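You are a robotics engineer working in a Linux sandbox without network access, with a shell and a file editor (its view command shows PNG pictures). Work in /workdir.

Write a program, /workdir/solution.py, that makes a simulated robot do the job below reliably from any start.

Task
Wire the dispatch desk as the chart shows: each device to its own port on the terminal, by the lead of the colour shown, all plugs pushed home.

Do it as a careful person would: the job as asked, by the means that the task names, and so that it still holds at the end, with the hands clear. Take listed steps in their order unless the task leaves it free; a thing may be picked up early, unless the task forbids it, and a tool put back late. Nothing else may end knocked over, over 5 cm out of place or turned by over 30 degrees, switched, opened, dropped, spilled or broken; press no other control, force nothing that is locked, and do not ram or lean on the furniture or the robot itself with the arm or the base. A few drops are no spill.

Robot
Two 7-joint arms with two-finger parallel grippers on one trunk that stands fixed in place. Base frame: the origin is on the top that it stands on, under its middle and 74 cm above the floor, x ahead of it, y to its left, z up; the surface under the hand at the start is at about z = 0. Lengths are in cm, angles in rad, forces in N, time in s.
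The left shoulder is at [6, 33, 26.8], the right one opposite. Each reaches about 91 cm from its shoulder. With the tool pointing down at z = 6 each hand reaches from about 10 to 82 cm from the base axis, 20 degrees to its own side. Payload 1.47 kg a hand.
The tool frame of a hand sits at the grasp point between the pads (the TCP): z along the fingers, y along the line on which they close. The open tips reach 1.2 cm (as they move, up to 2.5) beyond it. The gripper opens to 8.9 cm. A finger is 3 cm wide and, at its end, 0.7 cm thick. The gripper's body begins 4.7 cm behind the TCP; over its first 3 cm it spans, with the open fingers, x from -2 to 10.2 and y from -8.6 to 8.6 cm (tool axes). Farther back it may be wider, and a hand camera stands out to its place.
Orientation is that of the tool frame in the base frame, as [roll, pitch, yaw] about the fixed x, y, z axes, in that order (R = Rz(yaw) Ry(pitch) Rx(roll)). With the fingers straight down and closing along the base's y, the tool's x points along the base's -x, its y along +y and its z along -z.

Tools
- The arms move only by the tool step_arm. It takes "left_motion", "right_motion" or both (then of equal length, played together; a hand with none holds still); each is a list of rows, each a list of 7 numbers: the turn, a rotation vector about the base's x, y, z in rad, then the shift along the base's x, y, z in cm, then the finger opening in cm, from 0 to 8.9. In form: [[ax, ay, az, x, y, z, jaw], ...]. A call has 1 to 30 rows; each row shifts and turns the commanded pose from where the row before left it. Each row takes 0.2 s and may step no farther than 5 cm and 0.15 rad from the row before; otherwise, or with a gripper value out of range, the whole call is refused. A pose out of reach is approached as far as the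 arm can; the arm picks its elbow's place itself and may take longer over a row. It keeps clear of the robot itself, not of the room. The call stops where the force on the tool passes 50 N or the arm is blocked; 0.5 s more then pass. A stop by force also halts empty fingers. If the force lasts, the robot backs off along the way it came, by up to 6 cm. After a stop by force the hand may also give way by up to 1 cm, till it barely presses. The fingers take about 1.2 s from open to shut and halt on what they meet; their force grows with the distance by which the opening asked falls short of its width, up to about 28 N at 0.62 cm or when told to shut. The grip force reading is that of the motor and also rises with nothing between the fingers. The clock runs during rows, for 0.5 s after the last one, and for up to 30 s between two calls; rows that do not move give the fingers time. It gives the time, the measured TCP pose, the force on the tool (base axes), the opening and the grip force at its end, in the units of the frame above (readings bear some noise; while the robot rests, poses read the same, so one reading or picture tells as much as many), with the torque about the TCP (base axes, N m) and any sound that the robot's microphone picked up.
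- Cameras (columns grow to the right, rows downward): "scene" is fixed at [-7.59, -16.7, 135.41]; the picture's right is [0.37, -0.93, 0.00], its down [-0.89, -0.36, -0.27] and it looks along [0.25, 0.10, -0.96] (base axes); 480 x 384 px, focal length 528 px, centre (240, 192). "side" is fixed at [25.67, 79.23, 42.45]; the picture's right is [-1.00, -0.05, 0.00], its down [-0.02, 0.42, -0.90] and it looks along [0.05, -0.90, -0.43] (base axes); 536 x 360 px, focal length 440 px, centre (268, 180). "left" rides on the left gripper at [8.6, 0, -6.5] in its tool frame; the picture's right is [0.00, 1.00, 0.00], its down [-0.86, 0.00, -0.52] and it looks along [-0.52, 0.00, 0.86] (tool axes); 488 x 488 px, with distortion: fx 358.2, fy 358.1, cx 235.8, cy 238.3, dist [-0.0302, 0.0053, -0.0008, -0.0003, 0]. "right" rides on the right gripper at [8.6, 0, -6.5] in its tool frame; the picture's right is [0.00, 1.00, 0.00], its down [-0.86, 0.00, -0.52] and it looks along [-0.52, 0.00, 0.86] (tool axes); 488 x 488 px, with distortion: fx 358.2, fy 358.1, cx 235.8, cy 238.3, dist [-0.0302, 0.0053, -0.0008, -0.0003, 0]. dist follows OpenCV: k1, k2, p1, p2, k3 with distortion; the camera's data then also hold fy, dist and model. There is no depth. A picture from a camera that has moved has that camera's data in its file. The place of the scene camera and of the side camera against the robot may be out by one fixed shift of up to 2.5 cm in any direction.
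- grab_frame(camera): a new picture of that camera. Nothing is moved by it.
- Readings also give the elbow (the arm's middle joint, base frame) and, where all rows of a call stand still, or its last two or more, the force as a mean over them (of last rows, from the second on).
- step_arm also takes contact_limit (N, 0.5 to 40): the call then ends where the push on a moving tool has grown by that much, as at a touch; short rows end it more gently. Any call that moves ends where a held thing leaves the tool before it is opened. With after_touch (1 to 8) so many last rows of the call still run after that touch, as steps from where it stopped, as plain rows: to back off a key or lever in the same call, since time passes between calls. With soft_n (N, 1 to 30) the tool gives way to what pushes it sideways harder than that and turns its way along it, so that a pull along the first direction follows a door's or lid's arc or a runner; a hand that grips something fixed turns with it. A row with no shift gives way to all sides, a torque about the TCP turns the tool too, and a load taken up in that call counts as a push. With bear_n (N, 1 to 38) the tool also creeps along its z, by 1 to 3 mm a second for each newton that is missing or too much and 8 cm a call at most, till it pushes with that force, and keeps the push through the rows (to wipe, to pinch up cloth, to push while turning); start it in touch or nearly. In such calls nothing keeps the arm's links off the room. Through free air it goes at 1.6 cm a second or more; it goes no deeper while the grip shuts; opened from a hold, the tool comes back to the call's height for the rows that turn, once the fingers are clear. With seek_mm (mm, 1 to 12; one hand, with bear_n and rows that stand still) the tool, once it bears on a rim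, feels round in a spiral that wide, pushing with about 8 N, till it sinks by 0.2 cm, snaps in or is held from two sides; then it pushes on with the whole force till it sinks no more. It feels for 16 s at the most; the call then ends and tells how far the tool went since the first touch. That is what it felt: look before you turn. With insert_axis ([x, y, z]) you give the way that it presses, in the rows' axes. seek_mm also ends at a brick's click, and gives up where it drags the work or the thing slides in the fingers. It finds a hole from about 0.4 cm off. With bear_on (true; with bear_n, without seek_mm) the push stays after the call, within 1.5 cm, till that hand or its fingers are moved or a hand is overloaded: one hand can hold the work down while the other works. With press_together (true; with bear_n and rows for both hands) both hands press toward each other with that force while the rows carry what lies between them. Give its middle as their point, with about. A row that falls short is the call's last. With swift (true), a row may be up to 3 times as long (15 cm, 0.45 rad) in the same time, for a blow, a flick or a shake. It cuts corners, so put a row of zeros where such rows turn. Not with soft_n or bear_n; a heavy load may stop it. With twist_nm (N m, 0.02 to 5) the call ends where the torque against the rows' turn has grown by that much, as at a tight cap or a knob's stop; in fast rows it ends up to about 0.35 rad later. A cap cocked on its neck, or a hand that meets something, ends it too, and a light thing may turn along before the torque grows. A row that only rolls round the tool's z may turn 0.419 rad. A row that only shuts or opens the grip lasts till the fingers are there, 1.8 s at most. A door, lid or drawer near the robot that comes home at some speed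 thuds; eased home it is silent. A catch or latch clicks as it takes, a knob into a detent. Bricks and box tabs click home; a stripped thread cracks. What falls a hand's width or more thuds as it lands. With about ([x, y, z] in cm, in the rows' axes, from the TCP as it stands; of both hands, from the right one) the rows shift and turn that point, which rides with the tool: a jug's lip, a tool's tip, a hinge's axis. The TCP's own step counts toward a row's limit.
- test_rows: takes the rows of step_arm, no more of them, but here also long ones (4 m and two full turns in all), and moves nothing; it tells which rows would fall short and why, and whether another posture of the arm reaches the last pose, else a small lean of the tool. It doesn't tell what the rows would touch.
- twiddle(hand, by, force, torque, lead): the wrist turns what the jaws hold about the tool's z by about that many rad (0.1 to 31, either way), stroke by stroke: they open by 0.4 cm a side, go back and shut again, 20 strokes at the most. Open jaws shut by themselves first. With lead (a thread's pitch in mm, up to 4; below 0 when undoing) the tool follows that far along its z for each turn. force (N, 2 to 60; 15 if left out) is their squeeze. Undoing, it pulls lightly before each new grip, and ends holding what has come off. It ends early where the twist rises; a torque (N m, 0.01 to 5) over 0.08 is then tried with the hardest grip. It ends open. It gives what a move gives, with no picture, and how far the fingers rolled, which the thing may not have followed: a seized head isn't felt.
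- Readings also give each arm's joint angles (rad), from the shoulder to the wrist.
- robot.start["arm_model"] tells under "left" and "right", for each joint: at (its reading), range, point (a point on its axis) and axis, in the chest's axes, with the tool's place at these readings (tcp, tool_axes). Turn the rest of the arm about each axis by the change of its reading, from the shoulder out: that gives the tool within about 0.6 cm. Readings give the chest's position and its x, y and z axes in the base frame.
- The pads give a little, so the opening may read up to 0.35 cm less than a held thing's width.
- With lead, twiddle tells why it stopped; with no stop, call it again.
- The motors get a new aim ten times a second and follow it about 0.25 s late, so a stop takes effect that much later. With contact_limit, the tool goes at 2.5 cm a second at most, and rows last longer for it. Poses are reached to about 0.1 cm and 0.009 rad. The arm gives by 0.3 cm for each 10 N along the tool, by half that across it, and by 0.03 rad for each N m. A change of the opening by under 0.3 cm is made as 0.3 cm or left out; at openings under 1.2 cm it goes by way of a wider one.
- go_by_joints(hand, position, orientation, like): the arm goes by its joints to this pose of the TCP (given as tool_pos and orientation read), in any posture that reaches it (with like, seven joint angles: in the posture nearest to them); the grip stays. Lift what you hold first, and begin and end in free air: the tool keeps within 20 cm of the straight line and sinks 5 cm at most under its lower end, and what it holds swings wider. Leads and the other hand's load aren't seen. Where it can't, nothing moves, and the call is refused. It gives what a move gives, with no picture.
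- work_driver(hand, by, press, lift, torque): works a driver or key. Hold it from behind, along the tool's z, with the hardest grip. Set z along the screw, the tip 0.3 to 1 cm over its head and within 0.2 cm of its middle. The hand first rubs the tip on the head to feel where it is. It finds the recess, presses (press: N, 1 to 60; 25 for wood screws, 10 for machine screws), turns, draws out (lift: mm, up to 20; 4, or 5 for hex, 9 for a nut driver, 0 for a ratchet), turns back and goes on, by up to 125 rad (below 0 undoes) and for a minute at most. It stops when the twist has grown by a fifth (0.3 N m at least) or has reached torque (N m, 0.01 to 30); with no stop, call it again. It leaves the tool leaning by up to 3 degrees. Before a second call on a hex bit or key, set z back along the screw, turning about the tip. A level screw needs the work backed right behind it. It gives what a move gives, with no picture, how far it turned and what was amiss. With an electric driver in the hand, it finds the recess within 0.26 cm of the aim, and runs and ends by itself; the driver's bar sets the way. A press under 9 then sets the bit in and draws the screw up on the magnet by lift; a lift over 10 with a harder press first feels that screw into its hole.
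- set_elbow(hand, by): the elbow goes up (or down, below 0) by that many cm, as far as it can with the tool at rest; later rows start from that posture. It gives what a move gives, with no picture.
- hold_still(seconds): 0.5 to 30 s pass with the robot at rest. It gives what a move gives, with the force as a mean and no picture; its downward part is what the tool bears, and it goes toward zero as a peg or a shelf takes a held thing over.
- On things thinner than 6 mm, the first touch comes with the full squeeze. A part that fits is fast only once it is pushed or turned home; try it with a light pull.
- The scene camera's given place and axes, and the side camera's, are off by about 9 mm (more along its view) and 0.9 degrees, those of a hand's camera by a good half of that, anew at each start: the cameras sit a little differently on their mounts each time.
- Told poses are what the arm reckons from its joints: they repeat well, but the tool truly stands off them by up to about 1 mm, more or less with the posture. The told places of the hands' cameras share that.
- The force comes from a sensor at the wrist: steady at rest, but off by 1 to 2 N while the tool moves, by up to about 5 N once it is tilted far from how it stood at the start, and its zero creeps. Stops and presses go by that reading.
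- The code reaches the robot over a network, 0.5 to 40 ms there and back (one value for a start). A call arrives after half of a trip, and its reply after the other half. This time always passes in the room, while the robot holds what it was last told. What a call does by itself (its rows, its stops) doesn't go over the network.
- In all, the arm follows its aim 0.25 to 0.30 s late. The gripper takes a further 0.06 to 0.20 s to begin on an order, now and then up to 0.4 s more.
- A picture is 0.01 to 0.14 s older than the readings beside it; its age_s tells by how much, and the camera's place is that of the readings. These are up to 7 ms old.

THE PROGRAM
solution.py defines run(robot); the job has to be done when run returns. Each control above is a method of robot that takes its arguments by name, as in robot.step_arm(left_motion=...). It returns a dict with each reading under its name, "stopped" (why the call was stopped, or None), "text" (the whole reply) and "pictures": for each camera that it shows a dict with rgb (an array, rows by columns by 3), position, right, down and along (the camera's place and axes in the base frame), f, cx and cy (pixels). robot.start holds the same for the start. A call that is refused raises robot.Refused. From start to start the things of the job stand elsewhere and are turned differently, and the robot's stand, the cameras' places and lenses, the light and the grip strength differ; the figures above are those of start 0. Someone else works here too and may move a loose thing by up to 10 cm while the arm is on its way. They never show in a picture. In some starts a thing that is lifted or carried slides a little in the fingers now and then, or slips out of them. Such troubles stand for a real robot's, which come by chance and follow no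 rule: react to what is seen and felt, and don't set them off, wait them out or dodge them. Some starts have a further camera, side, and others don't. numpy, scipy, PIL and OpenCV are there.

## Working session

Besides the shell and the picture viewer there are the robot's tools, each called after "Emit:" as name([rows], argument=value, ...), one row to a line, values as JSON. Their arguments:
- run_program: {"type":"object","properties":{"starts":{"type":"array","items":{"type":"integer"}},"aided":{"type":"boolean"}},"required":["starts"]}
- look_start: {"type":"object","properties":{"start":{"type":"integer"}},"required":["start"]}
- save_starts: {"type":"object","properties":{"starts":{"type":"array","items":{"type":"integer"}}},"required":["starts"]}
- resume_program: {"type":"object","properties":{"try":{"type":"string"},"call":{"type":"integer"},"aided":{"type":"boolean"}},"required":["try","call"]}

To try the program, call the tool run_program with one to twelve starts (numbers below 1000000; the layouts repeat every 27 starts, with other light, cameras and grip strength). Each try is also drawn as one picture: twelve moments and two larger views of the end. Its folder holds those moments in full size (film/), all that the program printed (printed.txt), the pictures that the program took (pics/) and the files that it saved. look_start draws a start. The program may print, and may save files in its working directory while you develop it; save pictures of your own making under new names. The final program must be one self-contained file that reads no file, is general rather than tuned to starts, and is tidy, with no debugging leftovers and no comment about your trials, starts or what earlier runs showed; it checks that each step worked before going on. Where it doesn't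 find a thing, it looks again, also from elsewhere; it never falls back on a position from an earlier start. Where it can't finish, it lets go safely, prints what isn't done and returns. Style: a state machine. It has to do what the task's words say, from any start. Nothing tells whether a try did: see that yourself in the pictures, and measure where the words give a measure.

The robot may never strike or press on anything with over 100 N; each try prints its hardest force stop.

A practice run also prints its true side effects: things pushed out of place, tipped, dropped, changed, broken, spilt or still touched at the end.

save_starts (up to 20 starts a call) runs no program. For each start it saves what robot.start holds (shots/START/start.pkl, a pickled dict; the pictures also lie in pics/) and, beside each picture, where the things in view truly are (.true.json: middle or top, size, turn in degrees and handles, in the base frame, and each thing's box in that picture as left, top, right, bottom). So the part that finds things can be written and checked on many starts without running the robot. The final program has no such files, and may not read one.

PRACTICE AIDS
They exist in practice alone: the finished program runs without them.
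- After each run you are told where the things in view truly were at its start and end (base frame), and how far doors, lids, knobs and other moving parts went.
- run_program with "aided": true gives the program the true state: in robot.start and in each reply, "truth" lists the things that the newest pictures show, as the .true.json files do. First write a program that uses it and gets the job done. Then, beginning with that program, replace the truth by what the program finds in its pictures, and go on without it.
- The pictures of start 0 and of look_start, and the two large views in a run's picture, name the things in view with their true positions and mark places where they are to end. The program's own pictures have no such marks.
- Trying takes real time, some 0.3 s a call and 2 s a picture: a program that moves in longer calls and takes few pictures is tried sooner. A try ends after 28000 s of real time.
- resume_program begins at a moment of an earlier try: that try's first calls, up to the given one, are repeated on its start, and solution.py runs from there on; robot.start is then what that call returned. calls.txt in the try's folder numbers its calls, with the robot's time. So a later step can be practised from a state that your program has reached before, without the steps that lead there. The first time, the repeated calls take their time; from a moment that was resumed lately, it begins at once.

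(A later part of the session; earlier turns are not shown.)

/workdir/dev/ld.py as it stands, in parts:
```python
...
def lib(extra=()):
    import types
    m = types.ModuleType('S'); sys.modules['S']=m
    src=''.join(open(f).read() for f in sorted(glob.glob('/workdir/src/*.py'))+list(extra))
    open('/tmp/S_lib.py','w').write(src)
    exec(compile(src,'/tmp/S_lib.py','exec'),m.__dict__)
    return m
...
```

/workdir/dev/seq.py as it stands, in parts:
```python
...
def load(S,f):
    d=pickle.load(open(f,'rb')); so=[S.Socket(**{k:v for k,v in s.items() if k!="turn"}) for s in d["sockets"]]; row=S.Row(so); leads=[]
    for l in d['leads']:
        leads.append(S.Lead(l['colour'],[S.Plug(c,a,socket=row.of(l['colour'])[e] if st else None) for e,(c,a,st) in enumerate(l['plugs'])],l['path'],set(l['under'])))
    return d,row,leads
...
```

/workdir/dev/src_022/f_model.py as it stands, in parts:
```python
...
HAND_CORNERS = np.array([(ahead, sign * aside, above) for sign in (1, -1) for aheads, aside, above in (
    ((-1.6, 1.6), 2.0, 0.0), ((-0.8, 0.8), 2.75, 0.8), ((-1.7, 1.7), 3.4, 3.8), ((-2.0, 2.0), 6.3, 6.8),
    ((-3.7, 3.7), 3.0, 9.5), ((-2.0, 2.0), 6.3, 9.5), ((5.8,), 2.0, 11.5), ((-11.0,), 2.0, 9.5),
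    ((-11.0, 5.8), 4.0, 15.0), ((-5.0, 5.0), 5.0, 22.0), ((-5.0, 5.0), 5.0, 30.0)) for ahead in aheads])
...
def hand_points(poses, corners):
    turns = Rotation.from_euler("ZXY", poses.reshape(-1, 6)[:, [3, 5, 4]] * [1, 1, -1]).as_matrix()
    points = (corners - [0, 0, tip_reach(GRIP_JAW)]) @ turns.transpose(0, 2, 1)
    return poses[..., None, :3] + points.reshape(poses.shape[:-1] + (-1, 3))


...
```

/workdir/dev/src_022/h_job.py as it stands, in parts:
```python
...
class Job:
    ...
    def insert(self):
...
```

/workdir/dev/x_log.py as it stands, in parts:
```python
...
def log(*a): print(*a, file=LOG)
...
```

```bash
cd /workdir && cat dev/t_move.py dev/lg.sh dev/seq.py; grep -n "MOVE" runs/022_start26/log.txt | cut -c1-260 | tail -24
```

```text
"""t_move.py RUN MOVE [code]: the best moves that the present planner finds in a logged state"""
import sys,time; sys.path.insert(0,'/workdir/dev')
from seq import *
S=lib(); np.set_printoptions(precision=0,suppress=True,linewidth=200)
d,row,leads=load(S,f'/workdir/runs/{sys.argv[1]}/m{int(sys.argv[2]):02d}.pkl')
for l in leads:
    for p in l.plugs: p.quality=1.0
keep=lambda m:True
exec(sys.argv[3] if len(sys.argv)>3 else '')
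t=time.time(); ms=[m for m in S.Planner(row,leads,[]).moves() if keep(m)]; seen=set()
for m in ms:
    tag=f"{m.lead.colour[0]}{'I' if m.socket else 'T' if m.turn_for else 'p' if m.plug else 'c'}{m.hand[0].upper()}"; key=(tag,tuple(m.spot[:2].round()))
    if key not in seen and len(seen)<10: seen.add(key); print(tag,'%.2f'%m.cost,(m.way*[1,1,57.3]).round().tolist(),'roll %.0f lift %.1f'%(np.degrees(m.style.get('roll',0)),m.lift))
print('%.1fs'%(time.time()-t))
#!/bin/bash
# lg.sh run move lines [skip]
f=/workdir/runs/$1/log.txt; n=$(grep -n "MOVE $2 " $f | cut -d: -f1)
sed -n "$n,\$p" $f | grep -v "pic p" | grep -v "^        \[.stopped in row [0-9]* (.* hand): the force on the tool changed" | grep -v refused | sed "s/ q\[[^]]*\]//; s/{.contact_limit.*}/CL/; s/, 'insert_axis.*}/}/; s/stopped in row \([0-9]*\) ([a-z]* hand): /STOP\1 /; s/the force on the tool changed by.*/touch/; s/  ([0-9]*s)$//; s/ style.*//; s/^ *//" | head -$3 | tail -n +${4:-1} | cut -c1-${W:-140}
"""seq.py run first last [cols] [scale]: desk pictures before each move with the plan drawn on them"""
import sys,re; sys.path.insert(0,'/workdir/dev')
from data import *
def load(S,f):
    d=pickle.load(open(f,'rb')); so=[S.Socket(**{k:v for k,v in s.items() if k!="turn"}) for s in d["sockets"]]; row=S.Row(so); leads=[]
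    for l in d['leads']:
        leads.append(S.Lead(l['colour'],[S.Plug(c,a,socket=row.of(l['colour'])[e] if st else None) for e,(c,a,st) in enumerate(l['plugs'])],l['path'],set(l['under'])))
    return d,row,leads
def looks(S,run,pic,n=6):
    m=pickle.load(open(run+'/mounts.pkl','rb'))
    fs=[f for f in sorted(glob.glob(run+'/p*_look.pkl')) if int(re.search(r'/p(\d+)_',f).group(1))<pic]
    fs.sort(key=lambda f:int(re.search(r'/p(\d+)_',f).group(1)))
    return [view(S,f,m) for f in fs[-n:]]
def desk(S,run,k,res=0.2,marks=True):
    d,row,leads=load(S,f'{run}/m{k:02d}.pkl'); im,px=draw_desk(S,looks(S,run,d['pic']),[],row.middle,res)
    if marks:
        cv2.polylines(im,[np.array([px(p) for p in d['way']])],False,(255,0,255),1); cv2.circle(im,px(d['way'][0]),7,(255,0,255),1)
        for p in d['shape']: cv2.circle(im,px(p),1,(0,0,0),-1)
    miss=''.join(c[0] for c in S.COLOURS if c not in [l.colour for l in leads])
    return im[5:,20:-20],f"{k} {d['tag']} {d['cost']:.1f} {'-'+miss if miss else ''}"
if __name__=='__main__':
    S=lib(); run='/workdir/runs/'+sys.argv[1]; ks=[k for k in range(int(sys.argv[2]),int(sys.argv[3])+1) if os.path.exists(f'{run}/m{k:02d}.pkl')]
    res=float(sys.argv[5]) if len(sys.argv)>5 else 0.2
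    ims,labs=zip(*[desk(S,run,k,res) for k in ks]); montage([i.copy() for i in ims],int(sys.argv[4]) if len(sys.argv)>4 else 3,1.0,'/workdir/dev/v/m.png',labels=labs)
715:   MOVE 14 ycR cost -1.09 way [[8.0, -11.0, 81.0], [13.0, -13.0, 81.0]] style {'roll': 0.0, 'floor': 0.08} lift 2.0 clock 709.3 real 2037 call 400
770:   MOVE 15 gIR cost 0.61 way [[25.0, -22.0, -87.0], [28.0, -16.0, -58.0], [31.0, -11.0, -29.0], [34.0, -5.0, 0.0]] style {'lean': 0.21, 'floor': 0.1, 'back': 0.6} lift 5.0 clock 750.0 real 2131 call 426
837:   MOVE 16 wIR cost -1.05 way [[21.0, -11.0, 81.0], [25.0, -13.0, 54.0], [29.0, -14.0, 27.0], [34.0, -16.0, 0.0]] style {'lean': 0.21, 'floor': 0.12, 'back': 0.6} lift 5.0 clock 811.8 real 2320 call 457
902:   MOVE 17 rIR cost -1.08 way [[22.0, 1.0, -50.0], [26.0, -9.0, -34.0], [30.0, -19.0, -17.0], [34.0, -29.0, 0.0]] style {'lean': 0.21, 'floor': 0.45, 'back': 0.6} lift 5.0 clock 865.6 real 2483 call 487
969:   MOVE 18 rIL cost 0.13 way [[22.0, -2.0, 90.0], [26.0, -5.0, 60.0], [30.0, -9.0, 30.0], [34.0, -12.0, 0.0]] style {'lean': 0.21, 'floor': 0.45, 'back': 0.6} lift 5.0 clock 925.8 real 2739 call 518
1073:   MOVE 19 yIR cost 1.00 way [[11.0, -20.0, -104.0], [30.0, -26.0, -104.0], [30.0, -39.0, -62.0], [34.0, -49.0, 0.0]] style {'lean': 0.21, 'floor': 0.1, 'back': 0.6} lift 5.0 clock 1013.0 real 3066 call 566
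1144:   MOVE 20 ypR cost 2.96 way [[22.0, -18.0, -87.0], [26.0, -21.0, -87.0]] style {'roll': 0.0, 'floor': 0.1} lift 5.0 clock 1079.9 real 3323 call 599
1212:   MOVE 23 ycR cost -0.69 way [[25.0, -41.0, -241.0], [25.0, -51.0, -212.0]] style {'roll': 0.0, 'floor': 0.08} lift 2.0 clock 1126.9 real 3477 call 633
1267:   MOVE 24 ypR16 cost 3.17 way [[22.0, -31.0, -113.0], [22.0, -41.0, -142.0]] style {'roll': -0.28, 'floor': 0.1} lift 5.0 clock 1166.1 real 3618 call 659
1325:   MOVE 25 ycR cost 3.45 way [[17.0, -54.0, -216.0], [19.0, -58.0, -216.0]] style {'roll': 0.0, 'floor': 0.08} lift 2.0 clock 1208.0 real 3760 call 686
1380:   MOVE 26 ycR cost 3.88 way [[15.0, -52.0, -258.0], [20.0, -52.0, -258.0]] style {'roll': 0.0, 'floor': 0.08} lift 2.0 clock 1248.8 real 3899 call 712
1435:   MOVE 27 ycR cost 4.01 way [[17.0, -57.0, -241.0], [21.0, -60.0, -241.0]] style {'roll': 0.0, 'floor': 0.08} lift 2.0 clock 1287.5 real 4035 call 738
1490:   MOVE 28 ycR cost 4.09 way [[24.0, -61.0, -145.0], [29.0, -61.0, -145.0]] style {'roll': 0.0, 'floor': 0.08} lift 2.0 clock 1324.5 real 4148 call 764
1545:   MOVE 29 ycR cost 4.28 way [[20.0, -60.0, -235.0], [24.0, -57.0, -235.0]] style {'roll': 0.0, 'floor': 0.08} lift 2.0 clock 1361.7 real 4251 call 790
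1600:   MOVE 30 ycR cost 4.33 way [[25.0, -64.0, -178.0], [29.0, -62.0, -178.0]] style {'roll': 0.0, 'floor': 0.08} lift 2.0 clock 1399.2 real 4366 call 816
1655:   MOVE 31 ypR16 cost 4.50 way [[16.0, -53.0, -60.0], [24.0, -38.0, -60.0]] style {'roll': -0.28, 'floor': 0.1} lift 5.0 clock 1436.2 real 4471 call 842
1715:   MOVE 32 ycR cost 4.80 way [[22.0, -54.0, -213.0], [31.0, -59.0, -184.0]] style {'roll': 0.0, 'floor': 0.08} lift 2.0 clock 1480.9 real 4608 call 870
1770:   MOVE 33 ycR cost 4.85 way [[26.0, -59.0, -185.0], [31.0, -59.0, -185.0]] style {'roll': 0.0, 'floor': 0.08} lift 2.0 clock 1519.1 real 4723 call 896
1825:   MOVE 34 ycR cost 5.43 way [[22.0, -56.0, -255.0], [27.0, -56.0, -255.0]] style {'roll': 0.0, 'floor': 0.08} lift 2.0 clock 1558.0 real 4827 call 922
1880:   MOVE 35 ycR cost 6.01 way [[24.0, -61.0, -207.0], [28.0, -58.0, -207.0]] style {'roll': 0.0, 'floor': 0.08} lift 2.0 clock 1596.9 real 4944 call 948
1935:   MOVE 36 ycR cost 6.02 way [[23.0, -61.0, -207.0], [33.0, -61.0, -178.0]] style {'roll': 0.0, 'floor': 0.08} lift 2.0 clock 1635.8 real 5045 call 974
1990:   MOVE 37 ycR cost 5.03 way [[30.0, -64.0, -186.0], [30.0, -59.0, -186.0]] style {'roll': 0.0, 'floor': 0.08} lift 2.0 clock 1673.9 real 5150 call 1000
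2045:   MOVE 38 ycR cost 5.87 way [[29.0, -63.0, -188.0], [29.0, -58.0, -188.0]] style {'roll': 0.0, 'floor': 0.08} lift 2.0 clock 1711.8 real 5250 call 1026
2100:   MOVE 39 ycR cost 5.14 way [[20.0, -56.0, -220.0], [28.0, -42.0, -220.0]] style {'roll': 0.0, 'floor': 0.08} lift 2.0 clock 1750.0 real 5352 call 1052
```

View /workdir/runs/022_start26/film.png

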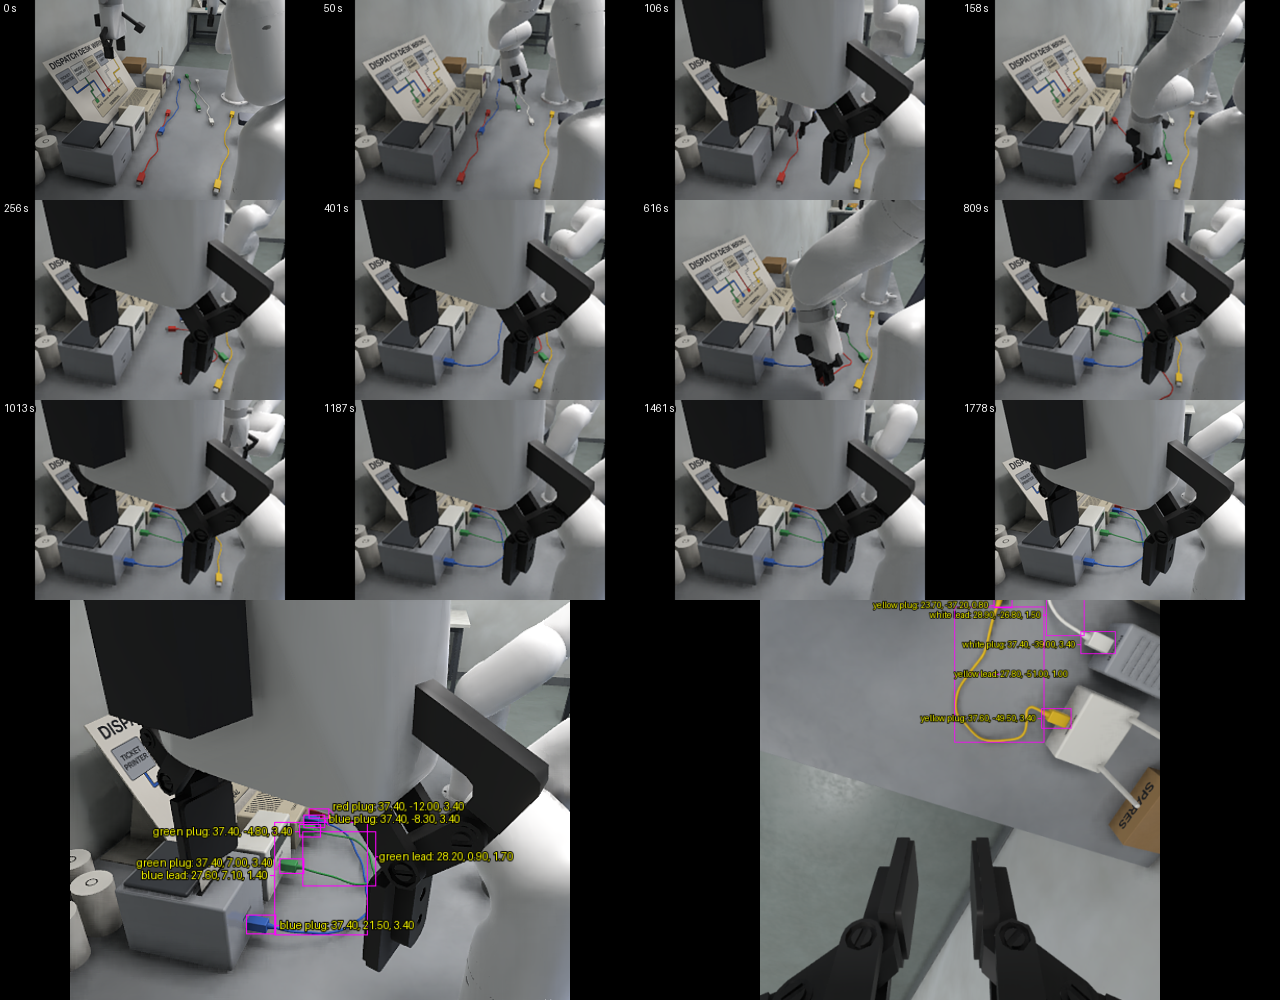

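```bash
cd /workdir && python3 dev/seq.py 022_start26 19 32 3 0.28
```

```text
(no output)
```

View /workdir/dev/v/m.png

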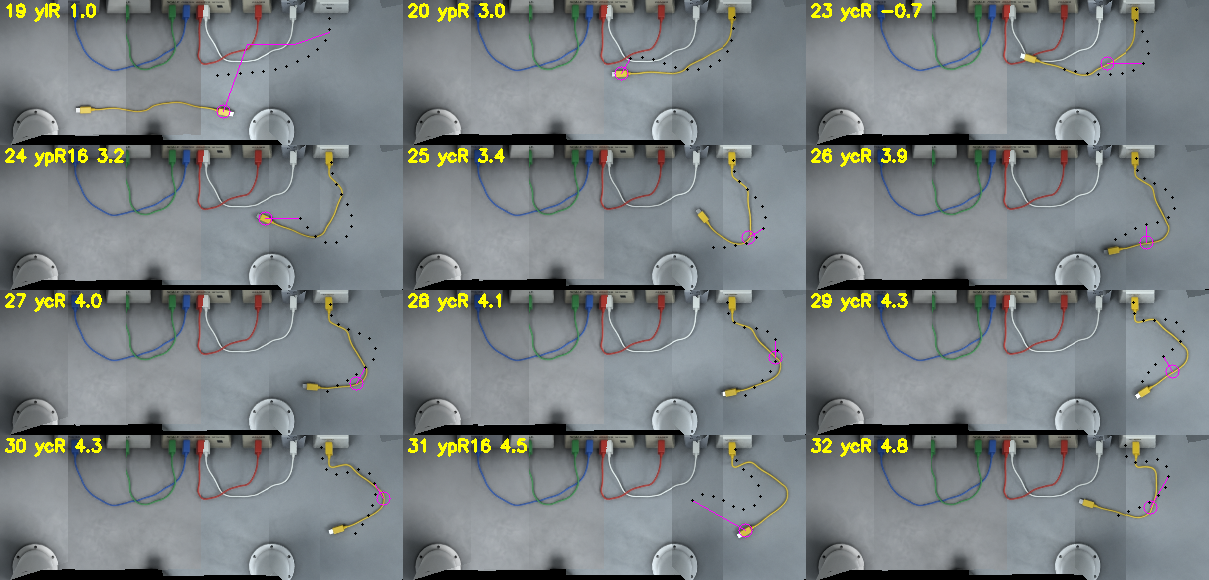

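```bash
cd /workdir && sed -n 1190,1212p runs/022_start26/log.txt | cut -c1-420 | grep -v "pic p"; python3 - <<'E'
import pickle
s=pickle.load(open('shots/0/start.pkl','rb'))
import pprint
m=s['arm_model']
print(m['right'])
E
grep -n "touch\|force on" runs/021_start23/log.txt | head -0; python3 dev/fails.py 021_start23 'stop|grip>release|approach' 200 | head -40
```

```text
   #620 [1113.8] r [24.99, -60.55, 26.97] h-70.1 l-20.0 r-0.0 F[-0.1, 0.0, -0.1] w8.87 q[0.4, -0.7, -1.1, 2.1, -0.4, 1.7, -2.4]   (3s)
        ['stops so far: 1, the hardest at 50 N']
   leads [('red', 36.9, [], {'yellow'}, [1.0, 1.0]), ('yellow', 39.8, [0], '', [0.84, 1.0]), ('green', 36.7, [], '', [1.0, 1.0]), ('blue', 47.6, [], {'green'}, [1.0, 1.0]), ('white', 40.2, [], {'yellow'}, [1.0, 1.0])]
== plan
   #623 [1118.0] go_by_jointsl [21.97, 52.03, 38.01] h70.0 l-0.1 r-0.1 F[-0.5, 0.7, -0.3] w8.87 q[-0.3, -0.8, -0.3, 2.2, -0.2, 1.7, -2.5] {'hand': 'left', 'position': [22.0, 52.0, 38.0], 'like': [np.float64(-0.870903457075653), -0.2, 0.0, 2.3, 0.0, 1.0, np.float64(-2.7907656342694156)], 'orientation': [-3.141592653589793, 0.0, -1.919862177193763]}  (7s)
        ['stops so far: 1, the hardest at 50 N']
   #624 [1120.3] go_by_jointsr [25.79, -20.93, 24.98] h74.0 l12.1 r0.1 F[0.1, -0.1, 0.1] w8.87 q[1.7, -1.6, -0.7, 2.7, -0.8, 1.7, -3.0] {'hand': 'right', 'position': [25.8288423585186, -20.97415982017099, 25.0], 'like': [np.float64(0.5451722051320679), -0.2, 0.0, 2.3, 0.0, 1.0, np.float64(-2.9)], 'orientation': [3.1415926535897927, 0.20943951023931962, -1.8544434908731025]}  (4s)
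        ['stops so far: 1, the hardest at 50 N']
   refused right [[26, -21, 3, 74, 12, 0], [26, -21, 8, 74, 12, 0], [28, -21, 8, 49, 12, 0], [30, -20, 8, 25, 12, 0], [32, -19, 8, 0, 12, 0], [36, -19, 6, 0, 12, 0]] right hand would fall short: row 4, 5, 6 (row 4: joint 2, 7 at its end (1 is at the shoulder); short by 3.2 cm and 0.0 rad; another posture of the arm reaches the last pose)
   refused right [[26, -21, 3, 74, 12, 0], [26, -21, 8, 74, 12, 0], [30, -21, 8, 74, 12, 0], [29, -20, 8, 44, 12, 0], [32, -19, 8, 0, 12, 0], [36, -19, 6, 0, 12, 0]] right hand would fall short: row 4, 5, 6, 7 (row 4: joint 2, 7 at its end (1 is at the shoulder); short by 3.2 cm and 0.0 rad; another posture of the arm reaches the last pose)
   refused right [[26, -21, 3, 74, 12, 0], [26, -21, 8, 74, 12, 0], [26, -21, 8, 74, 12, 0], [25, -20, 8, 44, 12, 0], [32, -19, 8, 0, 12, 0], [36, -19, 6, 0, 12, 0]] right hand would fall short: row 4, 5, 6, 7 (row 4: joint 2, 7 at its end (1 is at the shoulder); short by 3.2 cm and 0.0 rad; another posture of the arm reaches the last pose)
== plan
   #628 [1121.6] go_by_jointsr [25.82, -20.96, 24.99] h73.9 l12.1 r0.2 F[0.1, -0.1, 0.1] w8.87 q[1.7, -1.6, -0.7, 2.7, -0.8, 1.7, -3.0] {'hand': 'right', 'position': [25.8288423585186, -20.97415982017099, 25.0], 'like': [np.float64(0.5451722051320679), -0.2, 0.0, 2.3, 0.0, 1.0, np.float64(-2.9)], 'orientation': [3.1415926535897927, 0.20943951023931962, -1.8544434908731025]}  (2s)
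        ['stops so far: 1, the hardest at 50 N']
   refused right [[26, -21, 3, 74, 12, 0], [26, -21, 8, 74, 12, 0], [26, -21, 8, 74, 12, 0], [25, -20, 8, 44, 12, 0], [32, -19, 8, 0, 12, 0], [36, -19, 6, 0, 12, 0]] right hand would fall short: row 4, 5, 6, 7 (row 4: joint 2, 7 at its end (1 is at the shoulder); short by 3.2 cm and 0.0 rad; another posture of the arm reaches the last pose)
   refused right [[26, -21, 3, 74, 12, 0], [26, -21, 8, 74, 12, 0], [28, -21, 8, 49, 12, 0], [30, -20, 8, 25, 12, 0], [32, -19, 8, 0, 12, 0], [36, -19, 6, 0, 12, 0]] right hand would fall short: row 4, 5, 6 (row 4: joint 2, 7 at its end (1 is at the shoulder); short by 3.2 cm and 0.0 rad; another posture of the arm reaches the last pose)
   refused right [[26, -21, 3, 74, 12, 0], [26, -21, 8, 74, 12, 0], [30, -21, 8, 74, 12, 0], [29, -20, 8, 44, 12, 0], [32, -19, 8, 0, 12, 0], [36, -19, 6, 0, 12, 0]] right hand would fall short: row 4, 5, 6, 7 (row 4: joint 2, 7 at its end (1 is at the shoulder); short by 3.2 cm and 0.0 rad; another posture of the arm reaches the last pose)
== plan
   #632 [1126.9] go_by_jointsr [24.87, -41.49, 25.02] h119.5 l-0.0 r-0.1 F[0.0, -0.1, 0.1] w8.87 q[-0.4, -1.0, -0.0, 2.7, -0.0, 1.4, 0.6] {'hand': 'right', 'position': [24.827753748727236, -41.47152117759699, 25.0], 'like': [np.float64(-0.42281116942054325), -0.2, 0.0, 2.3, 0.0, 1.0, np.float64(0.6332947743487067)], 'orientation': [3.141592653589793, 0.0, -1.0561059437692497]}  (10s)
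        ['stops so far: 1, the hardest at 50 N']
   MOVE 23 ycR cost -0.69 way [[25.0, -41.0, -241.0], [25.0, -51.0, -212.0]] style {'roll': 0.0, 'floor': 0.08} lift 2.0 clock 1126.9 real 3477 call 633
{'at': [1.43885, -0.51452, -0.85329, 2.11045, -0.38659, 1.39958, -2.41763], 'range': [[-3.05433, 3.05433], [-2.02458, 2.05949], [-3.05433, 3.05433], [-0.05236, 3.15905], [-3.05433, 3.05433], [-1.65806, 3.10669], [-3.05433, 3.05433]], 'point': [[6.0, -33.0, 0.0], [6.0, -33.0, 0.0], [4.1, -47.3, 25.51], [8.42, -44.84, 27.21], [36.56, -23.87, 28.47], [36.56, -23.87, 28.47], [42.27, -18.84, 18.78]], 'axis': [[0.0, 0.0, 1.0], [-0.9913, 0.1315, 0.0], [-0.0647, -0.4879, 0.8705], [-0.5655, 0.7367, 0.3709], [0.7387, 0.6524, -0.1696], [-0.6621, 0.7494, -0.0008], [0.001, -0.0001, -1.0]], 'slides': [False, False, False, False, False, False, False], 'tcp': [42.28, -18.84, 3.8], 'tool_axes': [[-1.0, 0.0005, -0.001], [0.0005, 1.0, -0.0001], [0.001, -0.0001, -1.0]]}
## 021_start23 1 wpR28 cost -2.11 way [[36.0, -47.0, -260.0], [21.0, -55.0, -260.0]] style {'roll': -0.49, 'floor': 0.1} lift 2.0
   r [34.95, -46.99, 10.09] h99.5 l0.0 r-28.1 F[0.4, -0.3, 0.5] w2.6
   p017_right_approach
   fit white q0.93 [ 36.11 -46.72   0.8 ] d [-0.15  0.1   0.01] [-0.23  2.64  0.47]
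   r [35.15, -46.88, 3.16] h100.0 l-0.1 r-28.1 F[0.3, -0.1, 0.4] w2.6 CL4
   r [34.93, -46.9, 2.85] h99.9 l-0.0 r-27.9 F[-4.1, -1.6, 7.2] w2.65
   r [35.07, -46.84, 2.93] h99.9 l-0.0 r-27.9 F[-1.6, 0.4, 8.5] w2.05
   r [35.08, -46.84, 2.93] h99.9 l-0.0 r-27.9 F[-1.9, -0.7, 7.7] w2.05
   r [24.54, -53.1, 5.17] h99.8 l0.1 r-27.9 F[0.6, -0.1, 0.2] w2.0 CL6
   r [20.4, -55.54, 5.09] h99.8 l0.1 r-27.9 F[0.3, -0.2, 0.1] w2.0 CL6
   r [20.36, -55.57, 3.02] h99.9 l-0.0 r-27.9 F[0.5, -0.3, 0.1] w2.0 CL4
## 021_start23 2 gpR16 cost -0.55 way [[33.0, 1.0, -83.0], [29.0, 4.0, -83.0]] style {'roll': 0.28, 'floor': 0.1} lift 2.0
   r [32.37, 1.18, 9.94] h-83.3 l-0.1 r15.9 F[0.3, -0.2, 0.3] w2.6
   p024_right_approach
   fit green q0.66 [33.13  0.71  0.69] d [-0.51 -0.06 -0.05] [ 0.18 -5.02  0.32]
   r [32.54, 0.67, 2.97] h-82.7 l-0.1 r15.9 F[0.3, -0.3, 0.4] w2.6 CL4
   r [32.53, 0.65, 2.86] h-82.8 l-0.0 r15.9 F[-0.7, -1.7, 5.7] w2.6
   r [32.56, 0.69, 2.83] h-82.8 l-0.0 r15.9 F[-0.8, -1.9, 5.6] w1.91
   r [32.56, 0.69, 2.83] h-82.8 l-0.0 r15.9 F[0.0, -0.5, 4.3] w1.91
   r [28.09, 3.63, 4.93] h-83.2 l0.0 r15.9 F[0.7, -0.3, 0.4] w1.84 CL6
   r [28.12, 3.56, 2.93] h-83.2 l0.0 r15.8 F[0.4, -0.5, 0.0] w1.84 CL4
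## 021_start23 3 bpR cost -0.51 way [[30.0, 12.0, -87.0], [13.0, 12.0, -87.0]] style {'roll': 0.0, 'floor': 0.1} lift 2.2
   r [29.81, 11.65, 9.51] h-87.4 l-0.2 r0.3 F[0.3, -0.3, 0.2] w2.65
   p031_right_approach
   fit blue q0.76 [29.96 11.12  0.84] d [-0.48 -0.11  0.06] [ 0.48 -2.19 -1.18]
   r [29.98, 11.08, 2.5] h-88.4 l-0.1 r0.2 F[0.0, 0.0, 0.0] w2.65 CL4
   r [29.96, 11.1, 2.49] h-88.4 l-0.1 r0.3 F[0.3, -0.5, -0.1] w1.73
   r [29.96, 11.1, 2.49] h-88.4 l-0.1 r0.2 F[0.1, -0.3, -0.2] w1.73
   r [17.64, 11.37, 4.76] h-87.9 l-0.3 r-0.1 F[0.1, -0.1, -0.2] w1.68 CL6
   r [12.77, 11.44, 4.68] h-87.4 l-0.2 r-0.1 F[0.5, -0.4, -0.3] w1.68 CL6
   r [12.81, 11.48, 2.63] h-87.4 l-0.1 r0.4 F[0.1, -0.1, -0.1] w1.68 CL4
## 021_start23 4 gcR cost -0.23 way [[30.0, -18.0, -67.0], [30.0, -28.0, -96.0]] style {'roll': 0.0, 'floor': 0.08} lift 2.0
   r [29.98, -18.12, 9.46] h-66.9 l0.2 r-0.1 F[0.2, -0.4, 0.2] w2.55
   p038_right_approach
   r [29.88, -18.16, 2.48] h-66.9 l0.1 r-0.1 F[0.2, -0.4, 0.5] w2.55 CL4 STOP15 touch
   ["STOP15 touch
   r [29.87, -18.17, 2.47] h-66.9 l0.1 r-0.1 F[0.1, -0.2, -0.1] w0.32
   r [29.88, -18.16, 2.47] h-66.9 l0.1 r-0.1 F[0.1, -0.1, -0.1] w0.32
   r [29.86, -28.2, 4.41] h-95.5 l-0.1 r-0.1 F[-0.4, 0.0, -0.3] w0.32 CL6
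   r [29.9, -28.2, 2.6] h-95.5 l-0.1 r-0.0 F[0.0, -0.2, 0.1] w0.32 CL4Traceback (most recent call last):
  File "/workdir/dev/fails.py", line 19, in <module>
    print('  ',clean(l))
    ~~~~~^^^^^^^^^^^^^^^
BrokenPipeError: [Errno 32] Broken pipe
```

View /workdir/start0/pics/000_scene.png

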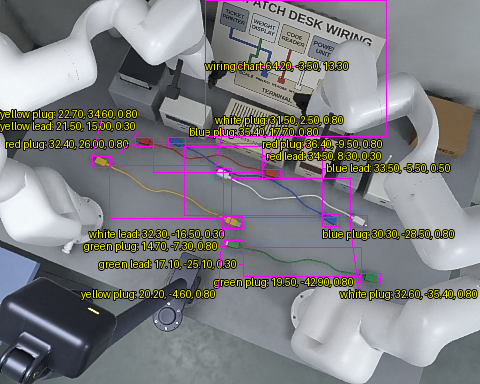

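```bash
cd /workdir && grep -n "#[0-9]* \[" runs/021_start23/log.txt | python3 -c "
import sys,re,numpy as np
for l in sys.stdin:
    m=re.search(r'\] (go_by_joints)?([lr]) \[([^\]]*)\] h(\S+) l(\S+) r(\S+) F\[([^\]]*)\]',l)
    if not m: continue
    p=np.array(eval(m.group(3))); F=np.array(eval(m.group(7)))
    o=np.array([6,33 if m.group(2)=='r' else -33])
    if np.linalg.norm(p[:2]-o)<27 : print(l[:150].strip())
" | head -40
```

```text
138:   #96 [137.8] r [17.64, 11.37, 4.76] h-87.9 l-0.3 r-0.1 F[0.1, -0.1, -0.2] w1.68 q[1.2, 0.3, 0.1, 2.3, -0.0, 0.6, -0.3] {'contact_limit': 6}  (48
139:   #97 [140.4] r [12.77, 11.44, 4.68] h-87.4 l-0.2 r-0.1 F[0.5, -0.4, -0.3] w1.68 q[1.3, 0.2, 0.1, 2.3, -0.1, 0.6, -0.2] {'contact_limit': 6}  (17
141:   #98 [142.2] r [12.81, 11.48, 2.63] h-87.4 l-0.1 r0.4 F[0.1, -0.1, -0.1] w1.68 q[1.3, 0.3, 0.1, 2.3, -0.1, 0.5, -0.1] {'contact_limit': 4}  (7s)
143:   #99 [143.3] r [12.81, 11.46, 2.6] h-87.4 l-0.1 r0.4 F[0.2, -0.2, -0.1] w2.39 q[1.3, 0.3, 0.1, 2.3, -0.1, 0.5, -0.1]   (5s)
144:   #100 [144.1] r [12.81, 11.46, 2.6] h-87.4 l-0.1 r0.4 F[0.1, -0.1, -0.2] w2.39 q[1.3, 0.3, 0.1, 2.3, -0.1, 0.5, -0.1]   (2s)
145:   #101 [145.9] r [12.81, 11.44, 9.59] h-87.4 l-0.1 r0.4 F[0.2, -0.1, 0.3] w2.39 q[1.3, 0.1, 0.1, 2.3, -0.0, 0.7, -0.2]   (4s)
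147:   #102 [147.4] r [12.74, 11.43, 13.78] h-87.5 l0.1 r0.3 F[0.0, -0.2, -0.2] w8.88 q[1.3, 0.1, 0.2, 2.3, -0.0, 0.8, -0.2]   (2s)
446:   #303 [447.8] go_by_jointsr [17.47, 10.67, 25.02] h-69.6 l0.1 r-15.8 F[0.1, -0.1, -0.5] w8.88 q[1.1, 0.1, 0.1, 1.9, 0.2, 1.4, -0.8] {'hand': 'ri
449:   #305 [449.4] r [17.52, 10.67, 9.94] h-69.4 l-0.1 r-15.9 F[0.1, -0.2, -0.2] w2.6 q[1.1, 0.2, 0.1, 2.1, 0.2, 1.0, -0.8]   (2s)
453:   #307 [453.5] r [17.91, 9.94, 3.11] h-69.0 l-0.0 r-15.8 F[-0.3, -0.7, 1.5] w2.55 q[1.1, 0.4, 0.1, 2.2, 0.2, 0.8, -0.9] {'contact_limit': 4} stop
455:   #308 [454.3] r [17.94, 9.97, 3.04] h-69.1 l0.1 r-15.7 F[1.2, -2.3, 5.2] w2.6 q[1.1, 0.4, 0.1, 2.2, 0.2, 0.8, -0.9]   (3s)
456:   #309 [455.7] r [17.83, 9.91, 2.88] h-69.0 l-0.1 r-16.0 F[-0.5, -0.8, 3.3] w1.96 q[1.1, 0.4, 0.1, 2.2, 0.2, 0.8, -0.9]   (6s)
457:   #310 [456.6] r [17.83, 9.92, 2.88] h-69.0 l-0.1 r-16.0 F[-0.5, -1.3, 3.6] w1.91 q[1.1, 0.4, 0.1, 2.2, 0.2, 0.8, -0.9]   (2s)
459:   #311 [462.4] r [17.5, 20.24, 4.85] h-98.4 l-0.0 r-16.0 F[0.2, -0.4, -0.1] w1.89 q[1.2, 0.5, 0.1, 1.9, 0.3, 0.8, -0.4] {'contact_limit': 6}  (40
461:   #312 [464.2] r [17.46, 20.25, 3.28] h-98.3 l-0.1 r-16.1 F[-0.8, -0.2, 1.6] w1.89 q[1.2, 0.6, 0.1, 1.9, 0.3, 0.8, -0.4] {'contact_limit': 4} sto
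464:   #313 [465.7] r [17.49, 20.24, 3.2] h-98.4 l-0.0 r-16.1 F[-0.4, -0.2, -0.1] w2.37 q[1.2, 0.6, 0.1, 1.9, 0.3, 0.8, -0.4]   (8s)
465:   #314 [466.5] r [17.49, 20.25, 3.21] h-98.3 l-0.1 r-16.1 F[-0.5, -0.2, 0.0] w2.37 q[1.2, 0.6, 0.1, 1.9, 0.3, 0.8, -0.4]   (3s)
466:   #315 [468.2] r [17.46, 20.23, 10.29] h-98.3 l-0.1 r-16.1 F[0.0, -0.2, -0.4] w2.37 q[1.2, 0.4, 0.1, 1.9, 0.3, 0.9, -0.4]   (5s)
468:   #316 [469.3] r [17.76, 20.44, 15.09] h-98.2 l-1.1 r-15.8 F[0.7, -0.4, 0.5] w8.49 q[1.2, 0.4, 0.1, 1.8, 0.3, 1.0, -0.3]  stopped in row 3 (left
1014:   #571 [872.2] go_by_jointsr [14.51, 10.37, 25.01] h-179.3 l0.1 r0.1 F[0.1, -1.0, 0.1] w8.88 q[1.3, -0.1, 0.1, 2.1, 0.0, 1.2, 1.4] {'hand': 'rig
1018:   #573 [873.9] r [14.55, 10.35, 9.43] h-179.4 l0.2 r0.1 F[0.1, -1.2, 0.0] w2.55 q[1.3, 0.1, 0.1, 2.3, -0.0, 0.7, 1.4]   (3s)
1022:   #575 [877.5] r [14.51, 10.25, 2.47] h-179.4 l0.2 r0.1 F[0.3, -1.2, 0.0] w2.55 q[1.3, 0.3, 0.0, 2.4, -0.0, 0.5, 1.4] {'contact_limit': 4}  (9s)
1024:   #576 [878.9] r [14.52, 10.26, 2.46] h-179.4 l0.2 r0.1 F[0.3, -1.1, 0.2] w0.32 q[1.3, 0.3, 0.0, 2.4, -0.0, 0.5, 1.4]   (6s)
1026:   #577 [879.9] r [14.52, 10.26, 2.46] h-179.4 l0.2 r0.1 F[0.2, -1.1, 0.1] w0.32 q[1.3, 0.3, 0.0, 2.4, -0.0, 0.5, 1.4]   (3s)
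1069:   #597 [916.7] go_by_jointsl [22.27, -17.26, 25.02] h108.9 l12.0 r0.1 F[-1.0, -0.2, -0.2] w8.88 q[1.2, 0.4, 0.0, 1.5, -0.0, 1.5, 0.0] {'hand': '
1073:   #599 [918.3] l [22.35, -17.25, 9.75] h108.9 l12.3 r-0.1 F[-0.6, -0.4, 0.0] w2.55 q[1.2, 0.5, 0.0, 1.7, -0.0, 1.1, 0.0]   (2s)
1078:   #601 [922.3] l [22.26, -17.12, 2.8] h109.4 l12.2 r-0.1 F[-0.6, -0.5, 1.0] w2.55 q[1.2, 0.6, 0.1, 1.8, -0.0, 1.0, 0.0] {'contact_limit': 4} sto
1080:   #602 [923.5] l [22.26, -17.12, 2.81] h109.4 l12.2 r-0.1 F[-1.1, -0.2, 0.6] w1.73 q[1.2, 0.6, 0.1, 1.8, -0.0, 1.0, 0.0]   (2s)
1082:   #603 [924.5] l [22.26, -17.12, 2.81] h109.4 l12.2 r-0.1 F[-0.9, -0.2, 0.6] w1.73 q[1.2, 0.6, 0.1, 1.8, -0.0, 1.0, 0.0]   (2s)
1132:   #626 [969.2] go_by_jointsl [21.86, -35.13, 24.96] h-92.5 l12.0 r-0.1 F[-0.8, -0.1, -0.7] w8.88 q[0.8, 1.0, 1.2, 1.0, -0.9, 1.4, -3.1] {'hand':
1330:   #719 [1148.2] go_by_jointsl [16.44, -10.97, 25.03] h66.9 l12.3 r-0.0 F[-0.1, -0.7, 0.0] w8.88 q[1.4, 0.1, 0.0, 1.9, -0.1, 1.4, -0.5] {'hand':
```

```bash
cd /workdir && sed -n 466,472p runs/021_start23/log.txt | cut -c1-330; echo; sed -n 1069,1090p runs/021_start23/log.txt | cut -c1-140; cat > dev/near.py <<'E'
"""near.py: the closest that a hand came to the other arm's column in all logged runs, with the force there"""
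import sys,re,glob; sys.path.insert(0,'/workdir/dev')
from data import *
S=lib(); out=[]
for f in sorted(glob.glob('/workdir/runs/0*/log.txt')):
    for l in open(f):
        m=re.search(r'\] (go_by_joints)?([lr]) \[([^\]]*)\] h(\S+) l(\S+) r(\S+) F\[([^\]]*)\]',l)
        if not m: continue
        p=np.array(eval(m.group(3))); F=np.array(eval(m.group(7))); a=np.radians([float(m.group(k)) for k in (4,5,6)])
        o=np.array([6,33 if m.group(2)=='r' else -33])
        pts=S.hand_points(np.r_[p,a][None],S.HAND_CORNERS)[0]; d=np.linalg.norm(pts[:,:2]-o,axis=1); k=d.argmin()
        if d[k]<14: out.append((d[k],f.split('/')[-2],l[:95].strip(),S.HAND_CORNERS[k].tolist(),pts[k].round(1).tolist(),'STOP' if 'stopped' in l else ''))
for o in sorted(out)[:30]: print('%.1f'%o[0],*o[1:])
E
python3 dev/near.py
```

```text
   #315 [468.2] r [17.46, 20.23, 10.29] h-98.3 l-0.1 r-16.1 F[0.0, -0.2, -0.4] w2.37 q[1.2, 0.4, 0.1, 1.9, 0.3, 0.9, -0.4]   (5s)
== look
   #316 [469.3] r [17.76, 20.44, 15.09] h-98.2 l-1.1 r-15.8 F[0.7, -0.4, 0.5] w8.49 q[1.2, 0.4, 0.1, 1.8, 0.3, 1.0, -0.3]  stopped in row 3 (left hand): the arm was blocked (arm near the other arm); the commanded pose is now the measured one (2s)
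        ['the left upper arm leant on something, up to 5 N', 'stops so far: 1', 'stopped in row 3 (left hand): the arm was blocked (arm near the other arm); the commanded pose is now the measured one']
   #317 [472.5] go_by_jointsr [24.97, -16.54, 26.98] h-0.0 l-19.8 r0.1 F[-0.1, -0.1, -0.5] w8.88 q[0.9, -0.6, -0.3, 2.4, 0.1, 1.6, -2.5] {'hand': 'right', 'position': [25.00490470975152, -16.493749435392882, 27.0], 'like': [np.float64(0.7151514249653873), -0.2, 0.0, 2.3, 0.0, 1.0, np.float64(-2.4264412286244057)], 'orientation':
        ['stops so far: 1']
   #318 [474.7] go_by_jointsl [24.96, 9.51, 27.03] h0.0 l-19.9 r-0.0 F[-0.5, 0.7, -0.9] w8.88 q[0.9, -0.4, -0.2, 2.3, 0.2, 1.5, -2.4] {'hand': 'left', 'position': [25.00490470975152, 9.506250564607118, 27.0], 'like': [np.float64(0.8906312056616472), -0.2, 0.0, 2.3, 0.0, 1.0, np.float64(-2.250961447928146)], 'orientation': [3.141

   #597 [916.7] go_by_jointsl [22.27, -17.26, 25.02] h108.9 l12.0 r0.1 F[-1.0, -0.2, -0.2] w8.88 q[1.2, 0.4, 0.0, 1.5, -0.0, 1.5, 0.0] {'han
        ['stops so far: 2, the hardest at 50 N']
   MOVE 22 wIL cost 0.64 way [[22.0, -16.0, 109.0], [26.0, -13.0, 73.0], [30.0, -9.0, 36.0], [34.0, -6.0, 0.0]] style {'lean': 0.21, 'floor'
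== approach
   #599 [918.3] l [22.35, -17.25, 9.75] h108.9 l12.3 r-0.1 F[-0.6, -0.4, 0.0] w2.55 q[1.2, 0.5, 0.0, 1.7, -0.0, 1.1, 0.0]   (2s)
        ['stops so far: 2, the hardest at 50 N']
   pic p168_left_approach
   fit white q0.83 [ 21.82 -15.97   0.81] d [0.26 0.01 0.14] [0.69 0.14 0.43]
== grip
   #601 [922.3] l [22.26, -17.12, 2.8] h109.4 l12.2 r-0.1 F[-0.6, -0.5, 1.0] w2.55 q[1.2, 0.6, 0.1, 1.8, -0.0, 1.0, 0.0] {'contact_limit': 4
        ['stops so far: 2, the hardest at 50 N', "stopped in row 15 (left hand): the force on the tool changed by as much as was asked; the 
   #602 [923.5] l [22.26, -17.12, 2.81] h109.4 l12.2 r-0.1 F[-1.1, -0.2, 0.6] w1.73 q[1.2, 0.6, 0.1, 1.8, -0.0, 1.0, 0.0]   (2s)
        ['stops so far: 2, the hardest at 50 N']
   #603 [924.5] l [22.26, -17.12, 2.81] h109.4 l12.2 r-0.1 F[-0.9, -0.2, 0.6] w1.73 q[1.2, 0.6, 0.1, 1.8, -0.0, 1.0, 0.0]   (2s)
        ['stops so far: 2, the hardest at 50 N']
== carry
   #604 [931.2] l [28.4, -10.06, 7.78] h39.8 l11.8 r0.2 F[-0.6, -0.6, -0.3] w1.73 q[1.0, 0.3, 0.2, 2.1, -0.3, 0.8, -1.0] {'contact_limit': 6
        ['stops so far: 2, the hardest at 50 N']
   #605 [934.4] l [32.28, -5.48, 7.78] h0.2 l11.9 r0.1 F[-0.9, -0.5, -0.5] w1.73 q[0.8, 0.2, 0.2, 2.3, -0.4, 0.6, -1.8] {'contact_limit': 6}
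        ['stops so far: 2, the hardest at 50 N']
== aim
   #606 [936.1] l [32.21, -5.56, 5.4] h0.3 l12.0 r0.1 F[-0.5, -0.3, -0.2] w1.73 q[0.8, 0.2, 0.2, 2.3, -0.5, 0.5, -1.7] {'contact_limit': 6} 
7.6 011_start11 #125 [240.2] l [15.96, -22.15, 2.53] h-82.6 l-0.1 r0.3 F[0.1, 1.0, 0.8] w2.6 q[1.0, 0.6, 0.5 [5.0, -5.0, 30.0] [11.5, -27.8, 30.1] STOP
7.6 011_start11 #127 [242.5] l [15.96, -22.15, 2.53] h-82.6 l-0.1 r0.3 F[0.2, 0.9, 0.1] w0.36 q[1.0, 0.6, 0. [5.0, -5.0, 30.0] [11.5, -27.8, 30.1] 
7.6 011_start11 #126 [241.6] l [15.96, -22.14, 2.52] h-82.6 l-0.1 r0.3 F[0.3, 0.8, 0.1] w0.36 q[1.0, 0.6, 0. [5.0, -5.0, 30.0] [11.5, -27.8, 30.1] 
7.6 011_start11 #123 [236.3] l [15.99, -22.1, 9.46] h-82.7 l-0.2 r0.3 F[0.2, 1.1, 0.4] w2.6 q[0.9, 0.5, 0.5, [5.0, -5.0, 30.0] [11.5, -27.8, 37.1] 
9.2 011_start9 #480 [510.1] l [10.27, -18.29, 9.57] h-94.1 l-0.2 r0.1 F[0.1, -0.2, 0.3] w2.59 q[-0.7, -0.6, [5.8, -4.0, 15.0] [5.8, -23.8, 22.2] 
9.3 011_start9 #483 [515.6] l [10.22, -18.17, 2.55] h-94.1 l-0.1 r0.1 F[0.0, 0.0, 0.5] w1.73 q[-0.9, -0.6, [5.8, -4.0, 15.0] [5.8, -23.7, 15.2] 
9.3 011_start9 #484 [516.5] l [10.23, -18.16, 2.55] h-94.1 l-0.1 r0.1 F[0.1, 0.0, 0.5] w1.73 q[-0.9, -0.6, [5.8, -4.0, 15.0] [5.8, -23.7, 15.2] 
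9.3 021_start20 #267 [481.4] go_by_jointsl [20.73, -27.77, 25.02] h108.6 l12.1 r-0.2 F[-0.3, -0.7, 0.7] w8.8 [2.0, 6.3, 9.5] [14.6, -29.4, 32.4] 
9.4 011_start9 #482 [514.5] l [10.34, -18.11, 2.56] h-94.1 l-0.1 r0.1 F[0.3, 0.1, 0.3] w2.59 q[-0.9, -0.6, [5.8, -4.0, 15.0] [5.9, -23.6, 15.2] 
9.7 021_start25 #384 [551.6] r [28.67, 28.44, 4.89] h55.8 l-0.3 r-16.3 F[-0.1, 0.6, 0.1] w1.89 q[0.9, 1.1, 0 [-5.0, 5.0, 30.0] [15.5, 31.5, 30.0] 
9.7 021_start25 #389 [559.7] r [28.62, 28.52, 24.87] h55.5 l-0.0 r-16.0 F[0.1, 0.6, 0.0] w8.9 q[1.1, 0.9, 0. [-5.0, 5.0, 30.0] [15.5, 31.4, 50.1] 
9.7 021_start25 #388 [557.4] r [28.69, 28.48, 9.98] h55.6 l0.2 r-16.0 F[0.0, 0.2, 0.3] w2.43 q[0.9, 1.0, 0.7 [-5.0, 5.0, 30.0] [15.6, 31.3, 35.2] 
9.7 021_start25 #386 [554.8] r [28.68, 28.42, 2.92] h55.6 l0.2 r-16.0 F[0.0, 0.5, 0.9] w2.43 q[0.9, 1.1, 0.7 [-5.0, 5.0, 30.0] [15.6, 31.2, 28.1] 
9.7 021_start25 #387 [555.6] r [28.69, 28.42, 2.92] h55.6 l0.2 r-16.0 F[-0.4, 0.3, 0.8] w2.43 q[0.9, 1.1, 0. [-5.0, 5.0, 30.0] [15.6, 31.2, 28.1] 
9.7 021_start25 #385 [553.1] r [28.71, 28.42, 3.01] h55.6 l0.2 r-16.0 F[-0.3, 0.9, 1.2] w1.89 q[0.9, 1.1, 0. [-5.0, 5.0, 30.0] [15.6, 31.2, 28.2] 
9.8 021_start23 #626 [969.2] go_by_jointsl [21.86, -35.13, 24.96] h-92.5 l12.0 r-0.1 F[-0.8, -0.1, -0.7] w8. [-2.0, -6.3, 6.8] [15.7, -32.0, 28.9] 
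9.8 012_start0 #266 [41.8] r [20.0, 18.53, 24.98] h-89.9 l12.0 r-0.0 F[0.2, -0.2, 0.0] w2.61 q[1.2, 0.4, 0. [-5.0, -5.0, 30.0] [15.0, 29.2, 51.0] 
9.8 014_start15 #330 [526.5] l [23.59, -17.26, 9.69] h64.7 l12.2 r-0.2 F[0.4, -0.2, -0.1] w2.56 q[1.3, 0.5, [-11.0, 4.0, 15.0] [14.2, -27.7, 19.7] 
9.8 012_start0 #302 [43.4] r [20.0, 18.52, 24.98] h-90.0 l12.0 r-0.0 F[0.1, -0.2, 0.1] w2.61 q[1.2, 0.4, 0. [-5.0, -5.0, 30.0] [15.0, 29.2, 51.0] 
9.8 014_start15 #328 [524.9] go_by_jointsl [23.62, -17.33, 25.0] h64.7 l12.1 r-0.2 F[0.2, -0.3, -0.3] w8.84 [-11.0, 4.0, 15.0] [14.2, -27.7, 35.0] 
9.9 014_start15 #333 [531.7] l [23.64, -17.35, 2.83] h65.2 l11.9 r-0.2 F[0.7, -0.2, 0.6] w1.72 q[1.3, 0.6, - [-11.0, 4.0, 15.0] [14.4, -27.8, 12.9] 
9.9 014_start15 #334 [532.7] l [23.63, -17.35, 2.83] h65.2 l11.9 r-0.1 F[0.5, -0.2, 0.6] w1.72 q[1.3, 0.6, - [-11.0, 4.0, 15.0] [14.4, -27.8, 12.9] 
9.9 014_start15 #332 [530.5] l [23.64, -17.37, 2.81] h65.2 l11.7 r-0.0 F[0.3, -0.7, 1.1] w2.56 q[1.3, 0.6, - [-11.0, 4.0, 15.0] [14.4, -27.8, 13.0] STOP
10.0 012_start0 #229 [39.2] r [19.97, 18.01, 24.99] h-89.9 l12.0 r-0.0 F[0.1, -0.1, 0.2] w2.61 q[1.1, 0.4, 0 [-5.0, -5.0, 30.0] [15.0, 28.6, 51.0] 
10.0 012_start0 #230 [40.2] go_by_jointsr [19.97, 18.01, 25.0] h-89.9 l12.0 r-0.0 F[-0.2, 0.9, -0.2] w2.61 q [-5.0, -5.0, 30.0] [15.0, 28.6, 51.0] 
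10.1 014_start30 #453 [753.1] go_by_jointsl [22.26, -35.67, 25.01] h-93.0 l11.8 r0.2 F[0.2, -0.7, -0.1] w8.89 [-2.0, -6.3, 6.8] [16.1, -32.5, 28.9] 
10.2 014_start36 #45 [56.5] r [18.94, 27.19, 10.19] h-90.5 l-0.3 r-28.0 F[0.0, -0.1, -0.7] w2.4 q[0.9, 0.8, 0 [-2.0, -6.3, 6.8] [15.5, 29.2, 17.1] 
10.2 014_start36 #46 [57.9] r [18.98, 27.14, 25.05] h-90.9 l-0.0 r-27.8 F[0.5, -0.5, 0.1] w8.83 q[0.9, 0.7, 0 [-2.0, -6.3, 6.8] [15.5, 29.2, 31.9] 
10.2 014_start36 #40 [50.4] r [18.95, 27.15, 3.15] h-90.9 l-0.0 r-28.1 F[0.3, 0.0, -0.4] w2.56 q[0.9, 0.9, 0. [-2.0, -6.3, 6.8] [15.5, 29.2, 10.0] 
10.3 011_start11 #619 [1030.7] r [18.71, 17.42, 9.47] h-8.6 l-0.1 r-0.1 F[0.4, -0.3, -0.3] w2.6 q[2.3, 0.7, - [-11.0, 4.0, 15.0] [8.5, 23.0, 22.1] 
```

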